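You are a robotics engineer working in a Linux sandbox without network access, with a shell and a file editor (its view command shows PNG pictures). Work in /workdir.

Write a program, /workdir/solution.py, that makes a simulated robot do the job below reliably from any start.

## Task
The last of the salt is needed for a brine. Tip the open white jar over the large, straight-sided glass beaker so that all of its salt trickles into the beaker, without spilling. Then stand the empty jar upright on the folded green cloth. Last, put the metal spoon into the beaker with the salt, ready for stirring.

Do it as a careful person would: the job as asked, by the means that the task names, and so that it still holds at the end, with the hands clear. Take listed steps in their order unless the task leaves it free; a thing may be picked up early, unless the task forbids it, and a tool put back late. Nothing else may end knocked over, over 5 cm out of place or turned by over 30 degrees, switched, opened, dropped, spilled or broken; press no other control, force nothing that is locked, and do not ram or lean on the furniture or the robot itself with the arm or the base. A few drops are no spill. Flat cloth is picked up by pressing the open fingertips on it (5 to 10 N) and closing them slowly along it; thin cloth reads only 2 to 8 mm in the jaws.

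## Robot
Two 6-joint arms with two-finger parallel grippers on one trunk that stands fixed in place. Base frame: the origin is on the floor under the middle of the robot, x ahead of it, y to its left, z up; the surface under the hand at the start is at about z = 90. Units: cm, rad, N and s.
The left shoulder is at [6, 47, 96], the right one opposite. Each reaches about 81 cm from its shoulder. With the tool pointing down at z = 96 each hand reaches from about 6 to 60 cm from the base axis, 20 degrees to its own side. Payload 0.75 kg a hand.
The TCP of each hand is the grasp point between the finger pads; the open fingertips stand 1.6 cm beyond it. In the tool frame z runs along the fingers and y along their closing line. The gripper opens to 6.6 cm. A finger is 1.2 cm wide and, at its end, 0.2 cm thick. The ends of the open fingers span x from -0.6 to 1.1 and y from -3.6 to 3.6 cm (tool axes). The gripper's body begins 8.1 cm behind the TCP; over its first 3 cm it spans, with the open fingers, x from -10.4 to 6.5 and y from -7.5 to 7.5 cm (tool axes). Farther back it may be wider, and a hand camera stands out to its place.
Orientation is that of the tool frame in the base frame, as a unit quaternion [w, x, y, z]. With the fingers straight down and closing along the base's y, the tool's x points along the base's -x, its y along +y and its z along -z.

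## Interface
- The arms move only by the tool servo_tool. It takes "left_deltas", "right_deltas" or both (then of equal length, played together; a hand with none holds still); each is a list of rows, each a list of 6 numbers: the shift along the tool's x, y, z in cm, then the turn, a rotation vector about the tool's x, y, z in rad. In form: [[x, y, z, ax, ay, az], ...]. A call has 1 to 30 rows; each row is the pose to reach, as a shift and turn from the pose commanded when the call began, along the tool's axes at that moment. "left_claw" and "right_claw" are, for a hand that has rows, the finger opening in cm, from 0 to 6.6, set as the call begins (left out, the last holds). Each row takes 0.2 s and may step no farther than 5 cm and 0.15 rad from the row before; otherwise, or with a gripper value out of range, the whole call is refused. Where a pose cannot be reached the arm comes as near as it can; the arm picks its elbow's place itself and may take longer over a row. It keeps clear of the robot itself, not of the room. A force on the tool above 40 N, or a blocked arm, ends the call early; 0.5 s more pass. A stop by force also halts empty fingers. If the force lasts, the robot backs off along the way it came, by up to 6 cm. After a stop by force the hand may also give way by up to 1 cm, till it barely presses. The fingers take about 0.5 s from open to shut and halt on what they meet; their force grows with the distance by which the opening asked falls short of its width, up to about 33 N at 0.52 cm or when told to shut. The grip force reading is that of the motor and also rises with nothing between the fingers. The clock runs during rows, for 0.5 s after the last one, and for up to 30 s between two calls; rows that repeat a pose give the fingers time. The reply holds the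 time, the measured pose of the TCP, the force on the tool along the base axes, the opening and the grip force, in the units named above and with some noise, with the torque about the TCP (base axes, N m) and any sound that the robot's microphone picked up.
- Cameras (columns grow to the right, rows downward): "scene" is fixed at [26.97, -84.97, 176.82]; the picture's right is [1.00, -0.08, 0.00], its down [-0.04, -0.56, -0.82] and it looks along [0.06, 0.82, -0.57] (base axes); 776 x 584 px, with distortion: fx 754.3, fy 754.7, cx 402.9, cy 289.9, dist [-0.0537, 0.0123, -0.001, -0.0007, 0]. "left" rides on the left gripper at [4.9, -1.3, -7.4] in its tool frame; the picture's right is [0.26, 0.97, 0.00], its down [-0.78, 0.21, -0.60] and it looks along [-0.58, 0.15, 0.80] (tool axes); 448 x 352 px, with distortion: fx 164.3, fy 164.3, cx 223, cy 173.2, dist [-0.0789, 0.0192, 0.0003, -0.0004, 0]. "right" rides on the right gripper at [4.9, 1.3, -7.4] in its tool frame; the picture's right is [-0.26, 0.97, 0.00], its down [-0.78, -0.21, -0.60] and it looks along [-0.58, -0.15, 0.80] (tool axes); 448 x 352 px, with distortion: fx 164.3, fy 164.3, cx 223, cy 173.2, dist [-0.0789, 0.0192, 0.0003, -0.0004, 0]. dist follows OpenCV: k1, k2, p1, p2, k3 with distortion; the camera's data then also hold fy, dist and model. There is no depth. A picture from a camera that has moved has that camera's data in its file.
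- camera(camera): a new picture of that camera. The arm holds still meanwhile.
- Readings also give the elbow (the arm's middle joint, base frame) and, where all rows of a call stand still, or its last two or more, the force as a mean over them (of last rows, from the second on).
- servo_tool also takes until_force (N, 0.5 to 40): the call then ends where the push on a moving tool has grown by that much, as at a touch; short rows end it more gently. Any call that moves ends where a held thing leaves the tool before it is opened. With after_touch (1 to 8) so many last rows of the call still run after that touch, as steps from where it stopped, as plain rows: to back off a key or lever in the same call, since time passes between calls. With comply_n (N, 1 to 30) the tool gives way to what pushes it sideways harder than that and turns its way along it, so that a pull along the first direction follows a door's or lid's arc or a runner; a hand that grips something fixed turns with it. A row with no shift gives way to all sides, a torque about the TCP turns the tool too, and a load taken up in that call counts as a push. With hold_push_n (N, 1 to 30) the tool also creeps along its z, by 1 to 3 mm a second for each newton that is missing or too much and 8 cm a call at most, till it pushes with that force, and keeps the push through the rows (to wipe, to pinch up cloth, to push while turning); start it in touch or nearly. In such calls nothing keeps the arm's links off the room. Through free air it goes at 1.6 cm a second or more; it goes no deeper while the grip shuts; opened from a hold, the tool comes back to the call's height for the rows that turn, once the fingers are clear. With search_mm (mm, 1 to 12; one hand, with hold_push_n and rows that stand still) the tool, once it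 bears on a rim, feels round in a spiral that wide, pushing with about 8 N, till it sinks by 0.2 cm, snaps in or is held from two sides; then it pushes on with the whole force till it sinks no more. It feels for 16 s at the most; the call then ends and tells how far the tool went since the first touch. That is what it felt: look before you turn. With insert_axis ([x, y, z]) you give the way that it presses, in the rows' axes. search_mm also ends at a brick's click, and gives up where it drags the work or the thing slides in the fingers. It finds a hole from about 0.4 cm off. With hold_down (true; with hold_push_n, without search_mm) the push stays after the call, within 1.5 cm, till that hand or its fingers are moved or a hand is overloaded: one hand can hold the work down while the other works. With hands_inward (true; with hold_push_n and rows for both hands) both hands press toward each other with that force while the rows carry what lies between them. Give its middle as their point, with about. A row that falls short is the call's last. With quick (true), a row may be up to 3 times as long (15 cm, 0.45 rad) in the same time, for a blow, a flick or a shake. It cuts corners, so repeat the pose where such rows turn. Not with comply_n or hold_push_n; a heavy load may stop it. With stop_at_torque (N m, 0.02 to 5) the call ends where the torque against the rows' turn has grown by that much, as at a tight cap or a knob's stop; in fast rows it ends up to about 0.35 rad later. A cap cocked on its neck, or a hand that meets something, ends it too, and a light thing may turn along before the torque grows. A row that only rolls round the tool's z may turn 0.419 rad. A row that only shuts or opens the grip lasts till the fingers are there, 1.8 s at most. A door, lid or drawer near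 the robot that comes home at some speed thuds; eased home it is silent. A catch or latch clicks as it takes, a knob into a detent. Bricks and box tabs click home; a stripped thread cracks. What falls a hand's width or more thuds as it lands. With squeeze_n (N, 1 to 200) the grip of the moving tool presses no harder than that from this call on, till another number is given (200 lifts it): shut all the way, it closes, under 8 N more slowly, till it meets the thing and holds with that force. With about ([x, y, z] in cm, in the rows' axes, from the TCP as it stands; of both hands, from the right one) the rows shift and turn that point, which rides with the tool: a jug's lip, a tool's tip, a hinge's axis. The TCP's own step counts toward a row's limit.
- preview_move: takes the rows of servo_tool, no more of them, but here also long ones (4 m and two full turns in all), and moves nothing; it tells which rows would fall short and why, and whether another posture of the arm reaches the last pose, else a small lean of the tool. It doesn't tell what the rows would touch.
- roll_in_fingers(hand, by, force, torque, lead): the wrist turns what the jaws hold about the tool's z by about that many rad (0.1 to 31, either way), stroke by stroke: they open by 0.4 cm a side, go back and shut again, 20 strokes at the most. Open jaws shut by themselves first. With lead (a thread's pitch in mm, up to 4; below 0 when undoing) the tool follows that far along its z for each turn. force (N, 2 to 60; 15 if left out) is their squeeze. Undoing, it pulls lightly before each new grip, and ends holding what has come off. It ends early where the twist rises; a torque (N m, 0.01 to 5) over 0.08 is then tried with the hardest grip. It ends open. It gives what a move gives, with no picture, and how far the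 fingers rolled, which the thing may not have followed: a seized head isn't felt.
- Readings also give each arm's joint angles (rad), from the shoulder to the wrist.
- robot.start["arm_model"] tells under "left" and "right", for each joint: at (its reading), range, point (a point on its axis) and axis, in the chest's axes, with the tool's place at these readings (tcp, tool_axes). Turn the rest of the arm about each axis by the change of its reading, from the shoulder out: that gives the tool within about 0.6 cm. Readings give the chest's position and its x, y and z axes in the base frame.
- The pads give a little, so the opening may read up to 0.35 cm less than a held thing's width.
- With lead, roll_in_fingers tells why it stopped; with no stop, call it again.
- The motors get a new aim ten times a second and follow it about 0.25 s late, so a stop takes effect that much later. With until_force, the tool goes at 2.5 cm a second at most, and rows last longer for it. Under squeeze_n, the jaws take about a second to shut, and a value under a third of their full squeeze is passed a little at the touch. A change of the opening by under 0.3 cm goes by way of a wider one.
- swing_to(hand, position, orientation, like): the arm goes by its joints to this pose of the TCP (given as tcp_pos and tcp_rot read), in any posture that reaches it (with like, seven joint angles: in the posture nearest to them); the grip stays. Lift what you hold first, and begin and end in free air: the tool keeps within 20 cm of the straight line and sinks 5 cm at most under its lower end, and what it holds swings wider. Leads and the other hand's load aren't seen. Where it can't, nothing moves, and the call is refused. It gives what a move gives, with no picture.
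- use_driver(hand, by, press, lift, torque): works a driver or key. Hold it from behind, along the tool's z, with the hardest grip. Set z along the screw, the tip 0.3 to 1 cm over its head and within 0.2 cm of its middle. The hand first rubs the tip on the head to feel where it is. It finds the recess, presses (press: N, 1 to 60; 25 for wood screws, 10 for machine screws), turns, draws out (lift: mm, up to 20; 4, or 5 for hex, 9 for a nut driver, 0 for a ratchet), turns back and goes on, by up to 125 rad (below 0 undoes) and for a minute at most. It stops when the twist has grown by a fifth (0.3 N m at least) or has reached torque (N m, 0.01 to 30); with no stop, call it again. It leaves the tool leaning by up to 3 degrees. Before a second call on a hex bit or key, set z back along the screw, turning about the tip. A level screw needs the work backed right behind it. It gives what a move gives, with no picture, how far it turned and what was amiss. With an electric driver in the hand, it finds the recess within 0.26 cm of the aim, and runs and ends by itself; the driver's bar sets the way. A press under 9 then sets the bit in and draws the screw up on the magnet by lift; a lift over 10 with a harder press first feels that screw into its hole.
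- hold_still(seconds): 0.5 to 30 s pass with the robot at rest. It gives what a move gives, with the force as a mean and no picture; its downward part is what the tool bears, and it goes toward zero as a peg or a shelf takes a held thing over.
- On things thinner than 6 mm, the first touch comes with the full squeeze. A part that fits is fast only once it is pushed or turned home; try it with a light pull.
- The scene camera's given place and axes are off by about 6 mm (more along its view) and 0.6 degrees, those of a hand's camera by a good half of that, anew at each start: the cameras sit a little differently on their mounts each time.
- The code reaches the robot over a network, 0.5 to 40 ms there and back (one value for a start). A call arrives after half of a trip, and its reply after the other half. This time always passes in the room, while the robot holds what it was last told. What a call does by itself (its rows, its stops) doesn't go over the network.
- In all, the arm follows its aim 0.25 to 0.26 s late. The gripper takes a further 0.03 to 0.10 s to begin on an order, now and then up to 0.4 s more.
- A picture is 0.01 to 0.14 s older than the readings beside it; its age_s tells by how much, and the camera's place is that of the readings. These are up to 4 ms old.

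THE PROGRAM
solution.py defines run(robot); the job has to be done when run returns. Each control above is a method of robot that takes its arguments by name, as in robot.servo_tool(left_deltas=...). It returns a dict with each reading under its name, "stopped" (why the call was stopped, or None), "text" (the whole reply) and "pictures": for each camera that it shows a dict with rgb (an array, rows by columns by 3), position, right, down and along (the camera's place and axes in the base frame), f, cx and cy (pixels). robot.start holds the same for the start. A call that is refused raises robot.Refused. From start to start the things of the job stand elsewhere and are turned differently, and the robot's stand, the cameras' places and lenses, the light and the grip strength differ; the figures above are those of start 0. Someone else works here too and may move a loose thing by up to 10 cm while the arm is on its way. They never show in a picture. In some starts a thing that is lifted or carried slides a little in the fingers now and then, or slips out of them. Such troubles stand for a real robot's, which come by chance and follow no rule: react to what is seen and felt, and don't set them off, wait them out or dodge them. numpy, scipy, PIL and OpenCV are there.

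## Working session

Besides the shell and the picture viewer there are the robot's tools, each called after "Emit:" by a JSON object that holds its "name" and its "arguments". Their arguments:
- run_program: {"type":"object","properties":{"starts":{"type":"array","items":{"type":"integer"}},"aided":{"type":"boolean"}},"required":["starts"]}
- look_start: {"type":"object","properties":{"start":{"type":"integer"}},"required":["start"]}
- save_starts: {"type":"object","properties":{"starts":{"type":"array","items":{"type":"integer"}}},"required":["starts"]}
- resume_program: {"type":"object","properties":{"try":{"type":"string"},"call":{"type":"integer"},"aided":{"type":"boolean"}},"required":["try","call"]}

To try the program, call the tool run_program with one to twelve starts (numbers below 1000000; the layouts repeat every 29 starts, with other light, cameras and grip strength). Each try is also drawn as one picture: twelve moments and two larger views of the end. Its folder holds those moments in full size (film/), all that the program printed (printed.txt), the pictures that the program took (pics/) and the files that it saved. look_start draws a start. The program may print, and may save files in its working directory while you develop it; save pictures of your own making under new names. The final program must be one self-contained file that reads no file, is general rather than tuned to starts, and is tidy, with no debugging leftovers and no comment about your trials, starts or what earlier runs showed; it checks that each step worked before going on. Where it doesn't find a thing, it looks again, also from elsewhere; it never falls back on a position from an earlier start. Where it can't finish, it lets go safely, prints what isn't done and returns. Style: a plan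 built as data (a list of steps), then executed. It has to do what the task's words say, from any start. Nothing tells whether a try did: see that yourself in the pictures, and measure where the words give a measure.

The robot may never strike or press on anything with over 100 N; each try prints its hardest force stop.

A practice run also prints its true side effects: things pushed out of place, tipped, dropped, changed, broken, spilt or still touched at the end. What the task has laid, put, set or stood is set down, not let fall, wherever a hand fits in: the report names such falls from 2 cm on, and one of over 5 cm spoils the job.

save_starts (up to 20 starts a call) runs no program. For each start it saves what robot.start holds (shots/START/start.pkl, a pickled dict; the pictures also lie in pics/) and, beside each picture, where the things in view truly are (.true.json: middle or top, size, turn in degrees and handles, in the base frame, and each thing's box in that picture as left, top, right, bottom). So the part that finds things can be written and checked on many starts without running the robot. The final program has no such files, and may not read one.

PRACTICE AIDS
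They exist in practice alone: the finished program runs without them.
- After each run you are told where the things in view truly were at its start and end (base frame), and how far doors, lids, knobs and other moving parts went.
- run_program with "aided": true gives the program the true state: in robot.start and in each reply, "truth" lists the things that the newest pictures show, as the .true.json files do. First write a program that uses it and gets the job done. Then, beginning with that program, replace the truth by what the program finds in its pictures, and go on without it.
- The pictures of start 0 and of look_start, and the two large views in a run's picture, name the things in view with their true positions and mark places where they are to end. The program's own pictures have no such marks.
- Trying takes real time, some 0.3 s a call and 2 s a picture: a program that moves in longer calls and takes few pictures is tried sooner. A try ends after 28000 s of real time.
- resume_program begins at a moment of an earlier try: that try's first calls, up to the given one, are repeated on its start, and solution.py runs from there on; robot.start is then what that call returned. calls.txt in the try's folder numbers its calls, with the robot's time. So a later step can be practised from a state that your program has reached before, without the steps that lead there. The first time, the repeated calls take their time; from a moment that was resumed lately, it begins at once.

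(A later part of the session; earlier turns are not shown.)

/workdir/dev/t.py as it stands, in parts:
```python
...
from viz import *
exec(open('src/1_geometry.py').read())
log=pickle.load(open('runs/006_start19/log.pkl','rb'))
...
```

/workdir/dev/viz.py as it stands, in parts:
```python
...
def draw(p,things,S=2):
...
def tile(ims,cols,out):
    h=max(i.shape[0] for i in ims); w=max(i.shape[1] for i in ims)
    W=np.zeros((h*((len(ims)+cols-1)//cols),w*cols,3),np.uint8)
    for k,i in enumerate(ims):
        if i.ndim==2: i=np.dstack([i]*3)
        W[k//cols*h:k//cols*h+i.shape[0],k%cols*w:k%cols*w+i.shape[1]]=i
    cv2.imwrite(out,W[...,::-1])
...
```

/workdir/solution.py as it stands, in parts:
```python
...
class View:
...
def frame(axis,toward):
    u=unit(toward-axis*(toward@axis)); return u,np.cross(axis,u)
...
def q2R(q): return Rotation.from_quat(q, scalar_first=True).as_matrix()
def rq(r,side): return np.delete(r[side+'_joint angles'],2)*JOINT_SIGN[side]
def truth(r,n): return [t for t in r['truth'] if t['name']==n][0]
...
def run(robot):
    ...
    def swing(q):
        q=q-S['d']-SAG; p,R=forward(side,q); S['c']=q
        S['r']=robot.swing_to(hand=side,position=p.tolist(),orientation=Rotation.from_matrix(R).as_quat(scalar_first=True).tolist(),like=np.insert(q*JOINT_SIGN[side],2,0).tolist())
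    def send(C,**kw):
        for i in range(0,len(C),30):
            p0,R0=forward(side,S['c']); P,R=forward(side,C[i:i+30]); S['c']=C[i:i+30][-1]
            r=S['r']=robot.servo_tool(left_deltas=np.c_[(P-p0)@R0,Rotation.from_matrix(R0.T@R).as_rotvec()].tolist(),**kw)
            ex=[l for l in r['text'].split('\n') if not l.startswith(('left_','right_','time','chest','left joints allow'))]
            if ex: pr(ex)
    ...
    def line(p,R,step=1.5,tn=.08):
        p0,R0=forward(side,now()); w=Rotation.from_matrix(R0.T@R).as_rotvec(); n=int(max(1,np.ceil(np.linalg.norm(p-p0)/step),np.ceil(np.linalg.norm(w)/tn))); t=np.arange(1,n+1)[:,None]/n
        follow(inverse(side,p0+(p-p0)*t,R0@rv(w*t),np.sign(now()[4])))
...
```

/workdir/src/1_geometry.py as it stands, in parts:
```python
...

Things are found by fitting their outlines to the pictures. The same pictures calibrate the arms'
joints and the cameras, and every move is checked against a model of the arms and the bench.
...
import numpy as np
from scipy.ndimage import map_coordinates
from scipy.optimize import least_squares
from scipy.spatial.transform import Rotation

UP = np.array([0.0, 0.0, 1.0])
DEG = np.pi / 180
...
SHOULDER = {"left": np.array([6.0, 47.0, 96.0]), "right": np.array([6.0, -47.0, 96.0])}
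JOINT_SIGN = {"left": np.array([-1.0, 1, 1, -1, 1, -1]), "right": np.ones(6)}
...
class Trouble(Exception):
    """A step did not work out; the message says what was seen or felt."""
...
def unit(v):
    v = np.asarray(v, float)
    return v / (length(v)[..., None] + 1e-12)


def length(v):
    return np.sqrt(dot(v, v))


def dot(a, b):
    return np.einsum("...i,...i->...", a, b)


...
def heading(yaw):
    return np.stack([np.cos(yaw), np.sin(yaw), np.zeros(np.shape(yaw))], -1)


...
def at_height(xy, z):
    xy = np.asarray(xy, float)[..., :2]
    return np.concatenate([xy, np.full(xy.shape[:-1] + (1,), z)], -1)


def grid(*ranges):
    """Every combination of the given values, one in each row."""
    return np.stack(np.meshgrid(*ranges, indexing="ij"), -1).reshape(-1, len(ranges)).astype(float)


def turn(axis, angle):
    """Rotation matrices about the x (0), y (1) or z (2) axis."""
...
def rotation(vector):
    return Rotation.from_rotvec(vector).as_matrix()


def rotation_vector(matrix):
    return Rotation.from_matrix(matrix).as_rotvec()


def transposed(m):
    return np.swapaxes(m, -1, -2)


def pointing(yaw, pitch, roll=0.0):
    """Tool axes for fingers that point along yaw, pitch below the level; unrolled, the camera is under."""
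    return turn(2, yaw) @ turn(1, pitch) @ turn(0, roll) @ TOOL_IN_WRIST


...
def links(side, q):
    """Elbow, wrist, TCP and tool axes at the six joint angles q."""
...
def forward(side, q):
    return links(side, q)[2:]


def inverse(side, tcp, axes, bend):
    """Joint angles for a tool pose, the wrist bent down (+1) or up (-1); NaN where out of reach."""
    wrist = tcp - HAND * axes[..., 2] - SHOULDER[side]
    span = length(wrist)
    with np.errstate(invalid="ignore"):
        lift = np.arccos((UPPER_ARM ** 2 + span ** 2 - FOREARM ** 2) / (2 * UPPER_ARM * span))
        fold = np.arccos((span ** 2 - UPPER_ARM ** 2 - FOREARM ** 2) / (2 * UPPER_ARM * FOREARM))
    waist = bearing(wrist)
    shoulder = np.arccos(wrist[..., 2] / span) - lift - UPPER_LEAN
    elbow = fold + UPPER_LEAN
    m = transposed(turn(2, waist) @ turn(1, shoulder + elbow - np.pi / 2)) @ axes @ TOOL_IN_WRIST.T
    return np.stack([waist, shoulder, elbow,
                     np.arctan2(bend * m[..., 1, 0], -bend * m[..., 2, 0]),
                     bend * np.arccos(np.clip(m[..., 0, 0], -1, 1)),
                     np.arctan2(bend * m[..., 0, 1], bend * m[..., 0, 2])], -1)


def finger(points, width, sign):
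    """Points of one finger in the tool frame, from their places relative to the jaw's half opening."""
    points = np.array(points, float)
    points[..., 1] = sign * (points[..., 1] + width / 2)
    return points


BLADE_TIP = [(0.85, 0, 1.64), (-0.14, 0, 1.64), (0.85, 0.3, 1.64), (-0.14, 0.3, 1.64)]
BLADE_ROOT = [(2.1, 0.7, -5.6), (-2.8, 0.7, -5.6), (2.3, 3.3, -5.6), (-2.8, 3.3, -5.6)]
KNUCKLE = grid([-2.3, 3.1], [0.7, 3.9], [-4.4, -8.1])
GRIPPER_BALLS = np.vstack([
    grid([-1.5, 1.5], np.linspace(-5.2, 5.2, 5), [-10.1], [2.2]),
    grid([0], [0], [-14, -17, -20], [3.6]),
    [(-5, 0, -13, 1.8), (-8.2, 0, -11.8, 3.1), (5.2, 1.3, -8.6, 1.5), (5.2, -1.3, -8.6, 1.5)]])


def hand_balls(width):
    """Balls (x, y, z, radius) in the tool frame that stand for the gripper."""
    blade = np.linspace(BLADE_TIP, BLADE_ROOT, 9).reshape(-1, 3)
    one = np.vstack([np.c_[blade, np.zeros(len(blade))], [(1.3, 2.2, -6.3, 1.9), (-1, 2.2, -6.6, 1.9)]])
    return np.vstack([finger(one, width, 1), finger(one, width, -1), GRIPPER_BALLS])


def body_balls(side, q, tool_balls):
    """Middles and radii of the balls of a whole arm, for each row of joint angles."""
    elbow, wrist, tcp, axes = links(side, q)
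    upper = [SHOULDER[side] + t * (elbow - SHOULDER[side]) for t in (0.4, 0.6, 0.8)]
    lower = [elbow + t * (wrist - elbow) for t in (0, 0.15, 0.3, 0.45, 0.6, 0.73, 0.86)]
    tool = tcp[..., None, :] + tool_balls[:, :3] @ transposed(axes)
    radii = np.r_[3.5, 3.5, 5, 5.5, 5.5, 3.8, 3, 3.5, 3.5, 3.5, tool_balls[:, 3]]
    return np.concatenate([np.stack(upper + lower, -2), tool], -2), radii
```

```bash
cd /workdir; python3 - <<'E'
s=open('src/1_geometry.py').read()
s=s.replace("from scipy.ndimage import map_coordinates\nfrom scipy.optimize import least_squares\n","from scipy.ndimage import map_coordinates, maximum_filter\n")
a=s.index("GRIPPER_BALLS =")
s=s[:a]+'''GRIPPER_BALLS = np.vstack([
    grid([-1.5, 1.5], np.linspace(-5.8, 5.8, 5), [-10.1], [2.3]),
    grid([0], [0], [-14, -17, -20], [3.6]),
    [(-5, 0, -13, 1.8), (-8.2, 0, -11.3, 3.1), (5.2, 1.3, -8.6, 1.5), (5.2, -1.3, -8.6, 1.5)]])
UPPER_BALLS = np.array([(12, 3.5), (17, 3.5), (22, 3.5), (26, 3.5), (30, 4.0)])
FOREARM_BALLS = np.array([(0, 5.5), (4.5, 5.5), (9, 3.8), (13.5, 3), (18, 3.5), (22, 4.5), (26, 4.5)])


def hand_balls(width):
    """Balls (x, y, z, radius) in the tool frame that stand for the gripper."""
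    blade = as_balls(np.linspace(BLADE_TIP, BLADE_ROOT, 8))
    one = np.vstack([blade, [(1.3, 2.2, -6.3, 1.9), (-1, 2.2, -6.6, 1.9)]])
    return np.vstack([finger(one, width, 1), finger(one, width, -1), GRIPPER_BALLS])


def as_balls(points, radius=0.0):
    points = np.reshape(points, (-1, 3))
    return np.c_[points, np.full(len(points), radius)]


def body_balls(side, q, tool_balls):
    """Middles and radii of the balls of a whole arm, for each row of joint angles."""
    elbow, wrist, tcp, axes = links(side, q)
    beam = (turn(2, q[..., 0]) @ turn(1, q[..., 1]))[..., None, :, 2]
    upper = SHOULDER[side] + UPPER_BALLS[:, :1] * beam
    lower = elbow[..., None, :] + FOREARM_BALLS[:, :1] * unit(wrist - elbow)[..., None, :]
    tool = tcp[..., None, :] + tool_balls[:, :3] @ transposed(axes)
    radii = np.r_[UPPER_BALLS[:, 1], FOREARM_BALLS[:, 1], tool_balls[:, 3]]
    return np.concatenate([upper, lower, tool], -2), radii
'''
open('src/1_geometry.py','w').write(s)
E
cat > src/2_motion.py <<'E'


# ---------------------------------------------------------------- moving an arm

JOINT_LOW = np.array([-2.9, -1.75, 0.3, -2.97, -1.77, -2.97])
JOINT_HIGH = np.array([2.9, 1.17, 2.9, 2.97, 2.13, 2.97])
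STRAIGHT_WRIST = 0.13
SAG = np.array([0, 17, 9, 0, 4, 0]) / 1000
FRICTION = np.array([3, 17, 9, 3, 6, 3]) / 1000
JOINT_LEVER = np.array([50, 50, 40, 15, 20, 8])
AMPLE_ROOM, LEAST_ROOM = 3.0, 0.6


def box(low, high):
    """An obstacle, given as the function that tells how far points are from it."""
    middle, half = np.add(low, high) / 2, np.subtract(high, low) / 2

    def distance(points):
        out = np.abs(points - middle) - half
        return length(np.maximum(out, 0)) + np.minimum(out.max(-1), 0)
    return distance


def tube(top, inner, outer):
    """An upright round obstacle that reaches down from the middle of its top."""
    def distance(points):
        off = np.hypot(points[..., 0] - top[0], points[..., 1] - top[1])
        aside, above = np.maximum(off - outer, inner - off), points[..., 2] - top[2]
        return np.hypot(np.maximum(aside, 0), np.maximum(above, 0)) + np.minimum(np.maximum(aside, above), 0)
    return distance


def rod(start, end, radius):
    def distance(points):
        share = np.clip(dot(points - start, end - start) / dot(end - start, end - start), 0, 1)
        return length(points - start - share[..., None] * (end - start)) - radius
    return distance


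def ground(height):
    return lambda points: points[..., 2] - height


def crowding(room):
    """What it costs to pass obstacles with so little room."""
    return np.where(room < LEAST_ROOM, np.inf, 2 * np.clip(AMPLE_ROOM - room, 0, AMPLE_ROOM) ** 2)


class Arm:
    """One arm. Its poses are true ones: the joint readings plus the offsets that the pictures reveal."""

    def __init__(self, link, side):
        self.link, self.side = link, side
        self.offsets, self.sag = np.zeros(6), SAG.copy()
        self.aim = None
        self.load = np.zeros((0, 4))

    @property
    def reading(self):
        return np.delete(self.link.reply[self.side + "_joint angles"], 2) * JOINT_SIGN[self.side]

    @property
    def q(self):
        return self.reading + self.offsets

    @property
    def pose(self):
        return forward(self.side, self.q)

    @property
    def width(self):
        return self.link.reply[self.side + "_width"]

    @property
    def balls(self):
        return np.vstack([hand_balls(self.width), self.load])

    def as_obstacles(self):
        elbow, wrist, tcp, axes = links(self.side, self.q)
        palm = tcp - 10.5 * axes[:, 2]
        return [rod(elbow, wrist, 6), rod(wrist, tcp, 6), rod(palm, palm - 3 * axes[:, 0], 10)]

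    # ---- planning

    def allows(self, q):
        return np.all((q - self.offsets > JOINT_LOW) & (q - self.offsets < JOINT_HIGH), -1)

    def room(self, q, obstacles, balls=None):
        """The least distance between the arm and the obstacles, for each row of joint angles."""
        balls = self.balls if balls is None else balls
        rows, least = q.reshape(-1, 6), []
        for part in np.array_split(rows, len(rows) // 500 + 1):
            middles, radii = body_balls(self.side, part, balls)
            least.append(np.min([(distance(middles) - radii).min(-1) for distance in obstacles], 0))
        return np.concatenate(least).reshape(q.shape[:-1])

    def ways(self, tcp, axes):
        """For candidate runs of poses: which ones the arm can follow, by what joint paths, at what cost."""
        q = np.concatenate([inverse(self.side, tcp, axes, bend) for bend in (1, -1)])
        bent = np.minimum(np.abs(q[..., 4]), np.sign(q[..., 4]) * (q[..., 4] - self.offsets[4])).min(1)
        smooth = np.all(np.abs(np.diff(q, axis=1)) < 1.2, (1, 2))
        able = np.flatnonzero(self.allows(q).all(1) & smooth & (bent > STRAIGHT_WRIST + 0.05))
        spare = np.minimum(q[able] - self.offsets - JOINT_LOW, JOINT_HIGH - q[able] + self.offsets)
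        cost = 15 * np.maximum(0.4 - bent[able], 0) + 20 * np.maximum(0.3 - spare.min(1), 0).sum(-1)
        return able % len(tcp), q[able], cost

    def rate(self, tcp, axes, cost, obstacles, balls=None):
        """The ways that pass the obstacles, the best one first."""
        index, q, strain = self.ways(tcp, axes)
        total = (cost[index] + strain + crowding(self.room(q, obstacles, balls).min(1))
                 + 0.02 * length((q[:, 0] - self.q) * JOINT_LEVER))
        order = np.argsort(total)[:np.isfinite(total).sum()]
        return index[order], q[order], total[order]

    def choose(self, tcp, axes, cost, obstacles, purpose):
        _, q, _ = self.rate(tcp, axes, cost, obstacles)
        if not len(q):
            raise Trouble(f"the {self.side} arm has no clear way to {purpose}")
        return q[0]

    def stops_near(self, q):
        """Postures above, behind and beside q for a route to pass through."""
        tcp, axes = forward(self.side, q)
        up, back, swing = grid([0, 4, 9, 16, 24], [0, 6, 13, 22], [0, -0.2, 0.2]).T
        moved = tcp + up[:, None] * UP - back[:, None] * heading(q[0])
        stops = inverse(self.side, moved, axes, np.sign(q[4]))
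        stops[:, 0] += swing
        return np.vstack([q, stops[1:][self.allows(stops[1:])]])

    def route(self, goal, obstacles, upright=None):
        """The shortest clear joint path found; upright is a tool direction that has to keep pointing up."""
        ends = np.array([self.q, goal])
        end_room = self.room(ends, obstacles)

        def clear(a, b, steps):
            q = np.linspace(a, b, steps, axis=-2)
            away = length((q[..., None, :] - ends) * JOINT_LEVER)
            need = np.minimum((end_room - 0.2 + 0.08 * away).min(-1), AMPLE_ROOM)
            good = self.room(q, obstacles) > need
            if upright is not None:
                good &= (forward(self.side, q)[1] @ upright)[..., 2] > np.cos(35 * DEG)
            return good.all(-1)

        if clear(ends[0], ends[1], 60):
            return ends[1:]
        first, last = (stops[clear(stops[0], stops, 12)] for stops in map(self.stops_near, ends))
        routes = np.array([(ends[0], a, b, goal) for a in first for b in last]).reshape(-1, 4, 6)
        routes = routes[np.argsort(length(np.diff(routes, axis=1) * JOINT_LEVER).sum(1))]
        for batch in np.array_split(routes, len(routes) // 40 + 1):
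            for route in batch[clear(batch[:, 1], batch[:, 2], 9)]:
                if clear(route[1], route[2], 60):
                    return route[1:]
        raise Trouble(f"the {self.side} arm finds no clear route")

    # ---- moving

    def strides(self, path, pace, turn_pace):
        """How many rows each step of a joint path needs."""
        tcp, axes = forward(self.side, path)
        turned = length(rotation_vector(transposed(axes[:-1]) @ axes[1:]))
        return np.max([length(np.diff(tcp, axis=0)) / pace, turned / turn_pace,
                       np.abs(np.diff(path, axis=0)).max(1) / (1.5 * turn_pace)], 0) + 1e-9

    def follow(self, path, pace=3.0, turn_pace=0.11):
        """Go along a joint path, with the aim led ahead by what sag and friction take away."""
        corners = np.vstack([self.q, path])
        fine = resample(corners, np.arange(len(corners)), np.linspace(0, len(corners) - 1, 20 * len(corners)))
        clock = np.r_[0, np.cumsum(self.strides(fine, pace, turn_pace))]
        rows = np.arange(int(clock[-1]) + 3)
        speed = np.minimum(np.minimum(rows, rows[::-1]) + 1, 3)
        path = resample(fine, clock, np.r_[0, np.cumsum(speed)] / speed.sum() * clock[-1])
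        lead = itertools.accumulate(np.diff(path, axis=0), initial=np.zeros(6),
                                    func=lambda led, step: np.clip(led + 12 * step, -FRICTION, FRICTION))
        rest = path - self.offsets - self.sag
        aims = rest + np.array(list(lead))
        self.play(np.vstack([aims[1:], aims[-1], rest[-1]]))

    def travel(self, goal, obstacles, upright=None):
        self.follow(self.route(goal, obstacles, upright), pace=2.2 if len(self.load) else 3.2)

    def glide(self, tcp, axes=None, pace=1.0):
        """Move the tool along a straight line."""
        here, now = self.pose
        share = np.linspace(0, 1, 9)[:, None]
        change = np.zeros(3) if axes is None else rotation_vector(now.T @ axes)
        path = inverse(self.side, here + share * (tcp - here), now @ rotation(share * change), np.sign(self.q[4]))
        if not np.all(np.abs(np.diff(path, axis=0)) < 0.6):
            raise Trouble(f"the {self.side} arm can't follow a straight line there")
        self.follow(path[1:], pace, 0.07)
        return path[-1]

    def settle(self, goal, tolerance):
        """Take out what the soft joints have left of a move through free air."""
        for _ in range(3):
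            if length(forward(self.side, goal)[0] - self.pose[0]) < tolerance:
                return
            self.sag = np.clip(self.sag + 0.6 * (self.q - goal), SAG - 0.025, SAG + 0.025)
            self.follow(goal)

    def play(self, aims):
        """Send joint aims as rows of tool poses. Rows can't pass a straight wrist, so a swing does that."""
        if self.aim is None:
            self.swing(self.reading - self.sag)
        for bend, run in itertools.groupby(aims, wrist_bend):
            if bend:
                run = np.array(list(run))
                if bend != wrist_bend(self.aim):
                    self.swing(run[0])
                run = np.vstack([self.aim, run])
                parts = np.ceil(self.strides(run, 4.5, 0.14)).astype(int)
                rows = np.vstack([np.linspace(a, b, n + 1)[1:] for a, b, n in zip(run, run[1:], parts)])
                for chunk in np.array_split(rows, (len(rows) + 29) // 30):
                    self.send(chunk)

    def send(self, aims):
        (origin, frame), (tcp, axes) = forward(self.side, self.aim), forward(self.side, aims)
        rows = np.c_[(tcp - origin) @ frame, rotation_vector(frame.T @ axes)]
        self.arrive(aims[-1], self.link.call("servo_tool", **{self.side + "_deltas": rows.tolist()}))

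    def swing(self, aim):
        tcp, axes = forward(self.side, aim)
        self.arrive(aim, self.link.call("swing_to", hand=self.side, position=tcp.tolist(),
                                        orientation=np.roll(Rotation.from_matrix(axes).as_quat(), 1).tolist(),
                                        like=np.insert(aim * JOINT_SIGN[self.side], 2, 0).tolist()))

    def arrive(self, aim, reply):
        self.aim = aim
        if reply["stopped"] or "out of reach" in reply["text"] or np.abs(self.reading - aim).max() > 0.25:
            self.aim = None
            raise Trouble(f"the {self.side} arm did not get there: {reply['stopped'] or 'it fell short'}")

    def set_jaws(self, width):
        reply = self.link.call("servo_tool", **{self.side + "_deltas": [[0.0] * 6] * 4, self.side + "_claw": width})
        if reply["stopped"]:
            self.aim = None


def wrist_bend(q):
    return np.sign(q[4]) * (abs(q[4]) > STRAIGHT_WRIST)


def resample(path, clock, times):
    return np.stack([np.interp(times, clock, column) for column in path.T], 1)


class Link:
    """The line to the robot; it keeps the newest readings."""

    def __init__(self, robot):
        self.robot, self.reply = robot, robot.start

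    def call(self, control, **arguments):
        try:
            self.reply = getattr(self.robot, control)(**arguments)
        except self.robot.Refused as refusal:
            raise Trouble(f"{control} was refused: {refusal}") from refusal
        return self.reply

    def picture(self, camera):
        return self.robot.camera(camera=camera)["pictures"][camera]
E
cat > dev/e5.py <<'E'
import pickle,time
def run(robot):
    link=Link(robot); A={s:Arm(link,s) for s in SHOULDER}; log=[]
    f=open('out.txt','w'); np.set_printoptions(suppress=True,precision=2,linewidth=200)
    def pr(*a): print(*a,file=f,flush=True)
    T={t['name']:t for t in robot.start['truth']}
    b=np.array(T['analytical balance']['centre'])*[1,1,0]
    def snap(c,r=None):
        r=r or robot.camera(camera=c); log.append(dict(cam=c,pic=r['pictures'][c],truth=r['truth'],q={s:A[s].reading for s in A},w={s:A[s].width for s in A}))
    for c in('scene','left','right'): snap(c,robot.start)
    B=at_height(T['large beaker']['centre'],101.1); J=at_height(T['salt jar']['centre'],98.3); S=np.array(T['sample spoon']['centre'])
    obs=[ground(92),tube(B,0,6),tube(J,0,6),box(b+[-9,-11,80],b+[19,11,129]),box(b+[-19,-11,80],b+[0,11,101]),box([-100,60,0],[200,200,300])]
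    def look(side,target,yaw,pitch,dist,roll=0):
        a=A[side]; c=grid(np.arange(-60,61,15)*DEG,np.arange(-20,31,10)*DEG,[-6,0,6,12])
        axes=pointing(yaw*DEG+c[:,0],pitch*DEG+c[:,1],roll*DEG); cam=np.array([4.9,0,-7.4])+(dist+c[:,2:])*unit([-.14,0,1])
        tcp=np.array(target)-(axes@cam[...,None])[...,0]; o=obs+A['left' if side=='right' else 'right'].as_obstacles()
        t=time.process_time()
        try:
            q=a.choose(tcp[:,None],axes[:,None],length(c*[8,12,.3]),o,'look')[0]; r=a.route(q,o); t=time.process_time()-t; a.follow(r)
        except Trouble as e: print(side,target,e); return
        pr(side,q,len(r),round(t,2),link.reply['time_s'],((a.q-q)*1e3).round(),a.pose[0]); snap(side)
    try:
        look('left',(42,28,92),-15,65,36); look('left',(45,3,94),-35,45,42); look('left',(45,-12,97),-95,42,42)
        look('right',(45,0,94),70,55,36); look('right',B-4*UP,25,35,32); snap('scene')
        y=T['sample spoon']['yaw']; y=(y-45+90)%180+45-90
        look('right',S,45,40,22); look('right',S,y,85,17); look('right',S,y+90 if y<45 else y-90,50,15)
    finally: pickle.dump(log,open('log.pkl','wb'))
E
cat src/1_geometry.py src/2_motion.py dev/e5.py > solution.py; python3 -c "import solution"
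```

```text
(no output)
```

Emit:
{"name": "run_program", "arguments": {"starts": [0,6,11,9], "aided": true}}

```text
start 0: the program ran to its end; ended at 32 s after 19 calls; force stops 0; side effects: none; picture: runs/007_start0/film.png
truly, at the start (base frame, cm): salt jar middle [38.0, 25.0, 94.1], turned 26.0 degrees; large beaker middle [52.4, 7.1, 95.6], turned 95.0 degrees; folded cleaning cloth middle [34.5, 45.9, 91.0], turned -2.0 degrees; sample spoon middle [32.1, -2.5, 90.7], turned 4.0 degrees; analytical balance door middle [38.2, -40.2, 111.8], turned to 0.0 degrees (shut 0.0, open 100.0); analytical balance tare key middle [29.0, -45.0, 95.6], slid to -0.0 (shut 0.0, open 0.2); analytical balance middle [43.8, -40.0, 109.2], turned 0.0 degrees; plastic beaker middle [39.0, -78.0, 95.6], turned 100.0 degrees; lid middle [53.0, 21.9, 90.7], turned 0.0 degrees
truly, at the end (base frame, cm): salt jar middle [38.0, 25.0, 94.1], turned 26.0 degrees; large beaker middle [52.4, 7.1, 95.6], turned 95.0 degrees; folded cleaning cloth middle [34.5, 45.9, 91.0], turned -2.0 degrees; sample spoon middle [32.1, -2.5, 90.7], turned 4.0 degrees; lid middle [53.0, 21.9, 90.7], turned 0.0 degrees; analytical balance weighing pan middle [47.0, -40.0, 97.0], slid to -0.0 (shut 0.0, open 0.1); analytical balance door middle [38.2, -40.2, 111.8], turned to 0.0 degrees (shut 0.0, open 100.0); analytical balance middle [43.8, -40.0, 109.2], turned 0.0 degrees
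truly, parts that move: analytical balance door turns from 0 (shut) to 100 (open) degrees: 0 at the start, 0 to 0 on the way, 0 at the end; analytical balance tare key slides from 0 (shut) to 2 (open) mm: -0 at the start, -0 to -0 on the way, -0 at the end; analytical balance weighing pan slides from 0 (shut) to 1 (open) mm: -0 at the start, -0 to -0 on the way, -0 at the end; archive drawer slides from 0 (shut) to 380 (open) mm: 0 at the start, 0 to 0 on the way, 0 at the end; standards drawer slides from 0 (shut) to 380 (open) mm: 0 at the start, 0 to 0 on the way, 0 at the end

start 6: the program ran to its end; ended at 35 s after 19 calls; force stops 0; side effects: none; picture: runs/007_start6/film.png
truly, at the start (base frame, cm): salt jar middle [32.6, -4.0, 94.1], turned -162.0 degrees; large beaker middle [50.4, -10.4, 95.6], turned 154.0 degrees; folded cleaning cloth middle [39.4, 30.0, 91.0], turned -24.0 degrees; sample spoon middle [37.3, -17.9, 90.7], turned 106.0 degrees; analytical balance door middle [38.2, -40.2, 111.8], turned to 0.0 degrees (shut 0.0, open 100.0); analytical balance tare key middle [29.0, -45.0, 95.6], slid to -0.0 (shut 0.0, open 0.2); analytical balance middle [43.8, -40.0, 109.2], turned 0.0 degrees; analytical balance weighing pan middle [47.0, -40.0, 97.0], slid to -0.0 (shut 0.0, open 0.1); plastic beaker middle [39.0, -78.0, 95.6], turned 100.0 degrees; standards drawer middle [41.5, 33.3, 74.7], slid to 0.0 (shut 0.0, open 38.0)
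truly, at the end (base frame, cm): salt jar middle [32.6, -4.0, 94.1], turned -162.0 degrees; large beaker middle [50.4, -10.4, 95.6], turned 154.0 degrees; folded cleaning cloth middle [39.4, 30.0, 91.0], turned -24.0 degrees; sample spoon middle [37.3, -17.9, 90.7], turned 106.0 degrees; analytical balance door middle [38.2, -40.2, 111.8], turned to 0.0 degrees (shut 0.0, open 100.0); analytical balance tare key middle [29.0, -45.0, 95.6], slid to -0.0 (shut 0.0, open 0.2); analytical balance weighing pan middle [47.0, -40.0, 97.0], slid to -0.0 (shut 0.0, open 0.1); analytical balance middle [43.8, -40.0, 109.2], turned 0.0 degrees; archive drawer middle [41.5, -26.5, 74.7], slid to 0.0 (shut 0.0, open 38.0); lid middle [53.0, 5.4, 90.7], turned 0.0 degrees
truly, parts that move: analytical balance door turns from 0 (shut) to 100 (open) degrees: 0 at the start, 0 to 0 on the way, 0 at the end; analytical balance tare key slides from 0 (shut) to 2 (open) mm: -0 at the start, -0 to -0 on the way, -0 at the end; analytical balance weighing pan slides from 0 (shut) to 1 (open) mm: -0 at the start, -0 to -0 on the way, -0 at the end; standards drawer slides from 0 (shut) to 380 (open) mm: 0 at the start, 0 to 0 on the way, 0 at the end; archive drawer slides from 0 (shut) to 380 (open) mm: 0 at the start, 0 to 0 on the way, 0 at the end

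start 11: the program ran to its end; ended at 32 s after 19 calls; force stops 0; side effects: none; picture: runs/007_start11/film.png
truly, at the start (base frame, cm): salt jar middle [36.4, -7.3, 94.1], turned 53.0 degrees; large beaker middle [54.9, -15.4, 95.6], turned 50.0 degrees; folded cleaning cloth middle [46.4, 22.1, 91.0], turned -122.0 degrees; sample spoon middle [40.0, -26.4, 90.7], turned 0.0 degrees; analytical balance door middle [43.2, -40.2, 111.8], turned to 0.0 degrees (shut 0.0, open 100.0); analytical balance tare key middle [34.0, -45.0, 95.6], slid to -0.0 (shut 0.0, open 0.2); analytical balance middle [48.8, -40.0, 109.2], turned 0.0 degrees; analytical balance weighing pan middle [52.0, -40.0, 97.0], slid to -0.0 (shut 0.0, open 0.1); plastic beaker middle [44.0, -78.0, 95.6], turned 100.0 degrees
truly, at the end (base frame, cm): salt jar middle [36.4, -7.3, 94.1], turned 53.0 degrees; large beaker middle [54.9, -15.4, 95.6], turned 50.0 degrees; folded cleaning cloth middle [46.4, 22.1, 91.0], turned -122.0 degrees; sample spoon middle [40.0, -26.4, 90.7], turned 0.0 degrees; analytical balance door middle [43.2, -40.2, 111.8], turned to 0.0 degrees (shut 0.0, open 100.0); analytical balance tare key middle [34.0, -45.0, 95.6], slid to -0.0 (shut 0.0, open 0.2); analytical balance weighing pan middle [52.0, -40.0, 97.0], slid to -0.0 (shut 0.0, open 0.1); analytical balance middle [48.8, -40.0, 109.2], turned 0.0 degrees; lid middle [58.0, -2.4, 90.7], turned 0.0 degrees; archive drawer middle [46.5, -26.5, 74.7], slid to 0.0 (shut 0.0, open 38.0)
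truly, parts that move: analytical balance door turns from 0 (shut) to 100 (open) degrees: 0 at the start, 0 to 0 on the way, 0 at the end; analytical balance tare key slides from 0 (shut) to 2 (open) mm: -0 at the start, -0 to -0 on the way, -0 at the end; analytical balance weighing pan slides from 0 (shut) to 1 (open) mm: -0 at the start, -0 to -0 on the way, -0 at the end; archive drawer slides from 0 (shut) to 380 (open) mm: 0 at the start, 0 to 0 on the way, 0 at the end

start 9: the program ran to its end; ended at 30 s after 19 calls; force stops 0; side effects: none; picture: runs/007_start9/film.png
truly, at the start (base frame, cm): salt jar middle [30.6, 38.6, 94.1], turned -91.0 degrees; large beaker middle [50.6, 5.7, 95.6], turned 99.0 degrees; folded cleaning cloth middle [49.1, 41.6, 91.0], turned -14.0 degrees; sample spoon middle [31.9, 8.7, 90.7], turned -59.0 degrees; analytical balance door middle [38.2, -25.2, 111.8], turned to 0.0 degrees (shut 0.0, open 100.0); analytical balance tare key middle [29.0, -30.0, 95.6], slid to -0.0 (shut 0.0, open 0.2); plastic beaker middle [39.0, -63.0, 95.6], turned 100.0 degrees; analytical balance middle [43.8, -25.0, 109.2], turned 0.0 degrees; analytical balance weighing pan middle [47.0, -25.0, 97.0], slid to -0.0 (shut 0.0, open 0.1); lid middle [47.9, 25.0, 90.7], turned 0.0 degrees; standards drawer middle [41.5, 48.3, 74.7], slid to 0.0 (shut 0.0, open 38.0)
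truly, at the end (base frame, cm): salt jar middle [30.6, 38.6, 94.1], turned -91.0 degrees; large beaker middle [50.6, 5.7, 95.6], turned 99.0 degrees; folded cleaning cloth middle [49.1, 41.6, 91.0], turned -14.0 degrees; sample spoon middle [31.9, 8.7, 90.7], turned -59.0 degrees; lid middle [47.9, 25.0, 90.7], turned 0.0 degrees; archive drawer middle [41.5, -11.5, 74.7], slid to 0.0 (shut 0.0, open 38.0); analytical balance door middle [38.2, -25.2, 111.8], turned to 0.0 degrees (shut 0.0, open 100.0); analytical balance weighing pan middle [47.0, -25.0, 97.0], slid to -0.0 (shut 0.0, open 0.1); analytical balance middle [43.8, -25.0, 109.2], turned 0.0 degrees
truly, parts that move: analytical balance door turns from 0 (shut) to 100 (open) degrees: 0 at the start, 0 to 0 on the way, 0 at the end; analytical balance tare key slides from 0 (shut) to 2 (open) mm: -0 at the start, -0 to -0 on the way, -0 at the end; analytical balance weighing pan slides from 0 (shut) to 1 (open) mm: -0 at the start, -0 to -0 on the way, -0 at the end; standards drawer slides from 0 (shut) to 380 (open) mm: 0 at the start, 0 to 0 on the way, 0 at the end; archive drawer slides from 0 (shut) to 380 (open) mm: 0 at the start, 0 to 0 on the way, 0 at the end
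```

```bash
cd /workdir; cat runs/007_start6/out.txt; cat > dev/sh.py <<'E'
import sys,pickle; sys.path.insert(0,'dev'); from viz import *
log=pickle.load(open(sys.argv[1]+'/log.pkl','rb')); L=[e for e in log if e['cam']!='scene']
L=eval('L['+sys.argv[4]+']') if len(sys.argv)>4 else L
tile([draw(e['pic'],None,float(sys.argv[2])) for e in L],int(sys.argv[3]),'pics/v.png')
E
python3 dev/sh.py runs/007_start6 1.25 3 1:
```

```text
left [-0.45 -0.46  1.69 -0.03  1.48  0.07] 1 0.01 3.5 [ -2. -14.  -4.   2.  -0.  -0.] [ 31.35  34.12 118.12]
left [-1.11 -0.16  1.35  0.28  1.41 -0.46] 3 0.06 6.7 [ 4.  2. -9. -0. -2.  1.] [ 28.5   14.66 121.75]
left [-0.41  0.48  0.65 -0.79  1.64  1.04] 1 0.01 10.3 [-2.  4. -4.  9. -2. -0.] [ 47.43  13.87 118.99]
right [ 0.81 -0.05  1.38  0.09  1.21 -0.16] 3 0.06 17.7 [-0.  0. -0.  2. -2. -4.] [ 35.69 -13.3  117.12]
right [ 1.07 -0.37  2.05 -0.77  0.77  1.01] 3 0.07 21.5 [  3. -10.   0.   2.  -5.  -2.] [ 32.43 -18.68 111.81]
right [ 0.7  -0.61  2.24  0.08  0.82 -0.12] 3 0.09 24.8 [ -2. -24.   4.  -3.   2.  -1.] [ 28.39 -26.91 107.45]
right [ 0.75  0.24  1.45  0.08  1.41 -1.11] 3 0.09 30.0 [ 1.  7. -7. -4. -5. -3.] [ 37.08 -16.09 100.22]
right [ 1.1  -0.26  2.14 -0.66  0.86  1.15] 3 0.08 35.1 [ 0. -1. -4.  2. -4. -1.] [ 30.49 -19.69 102.41]
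```

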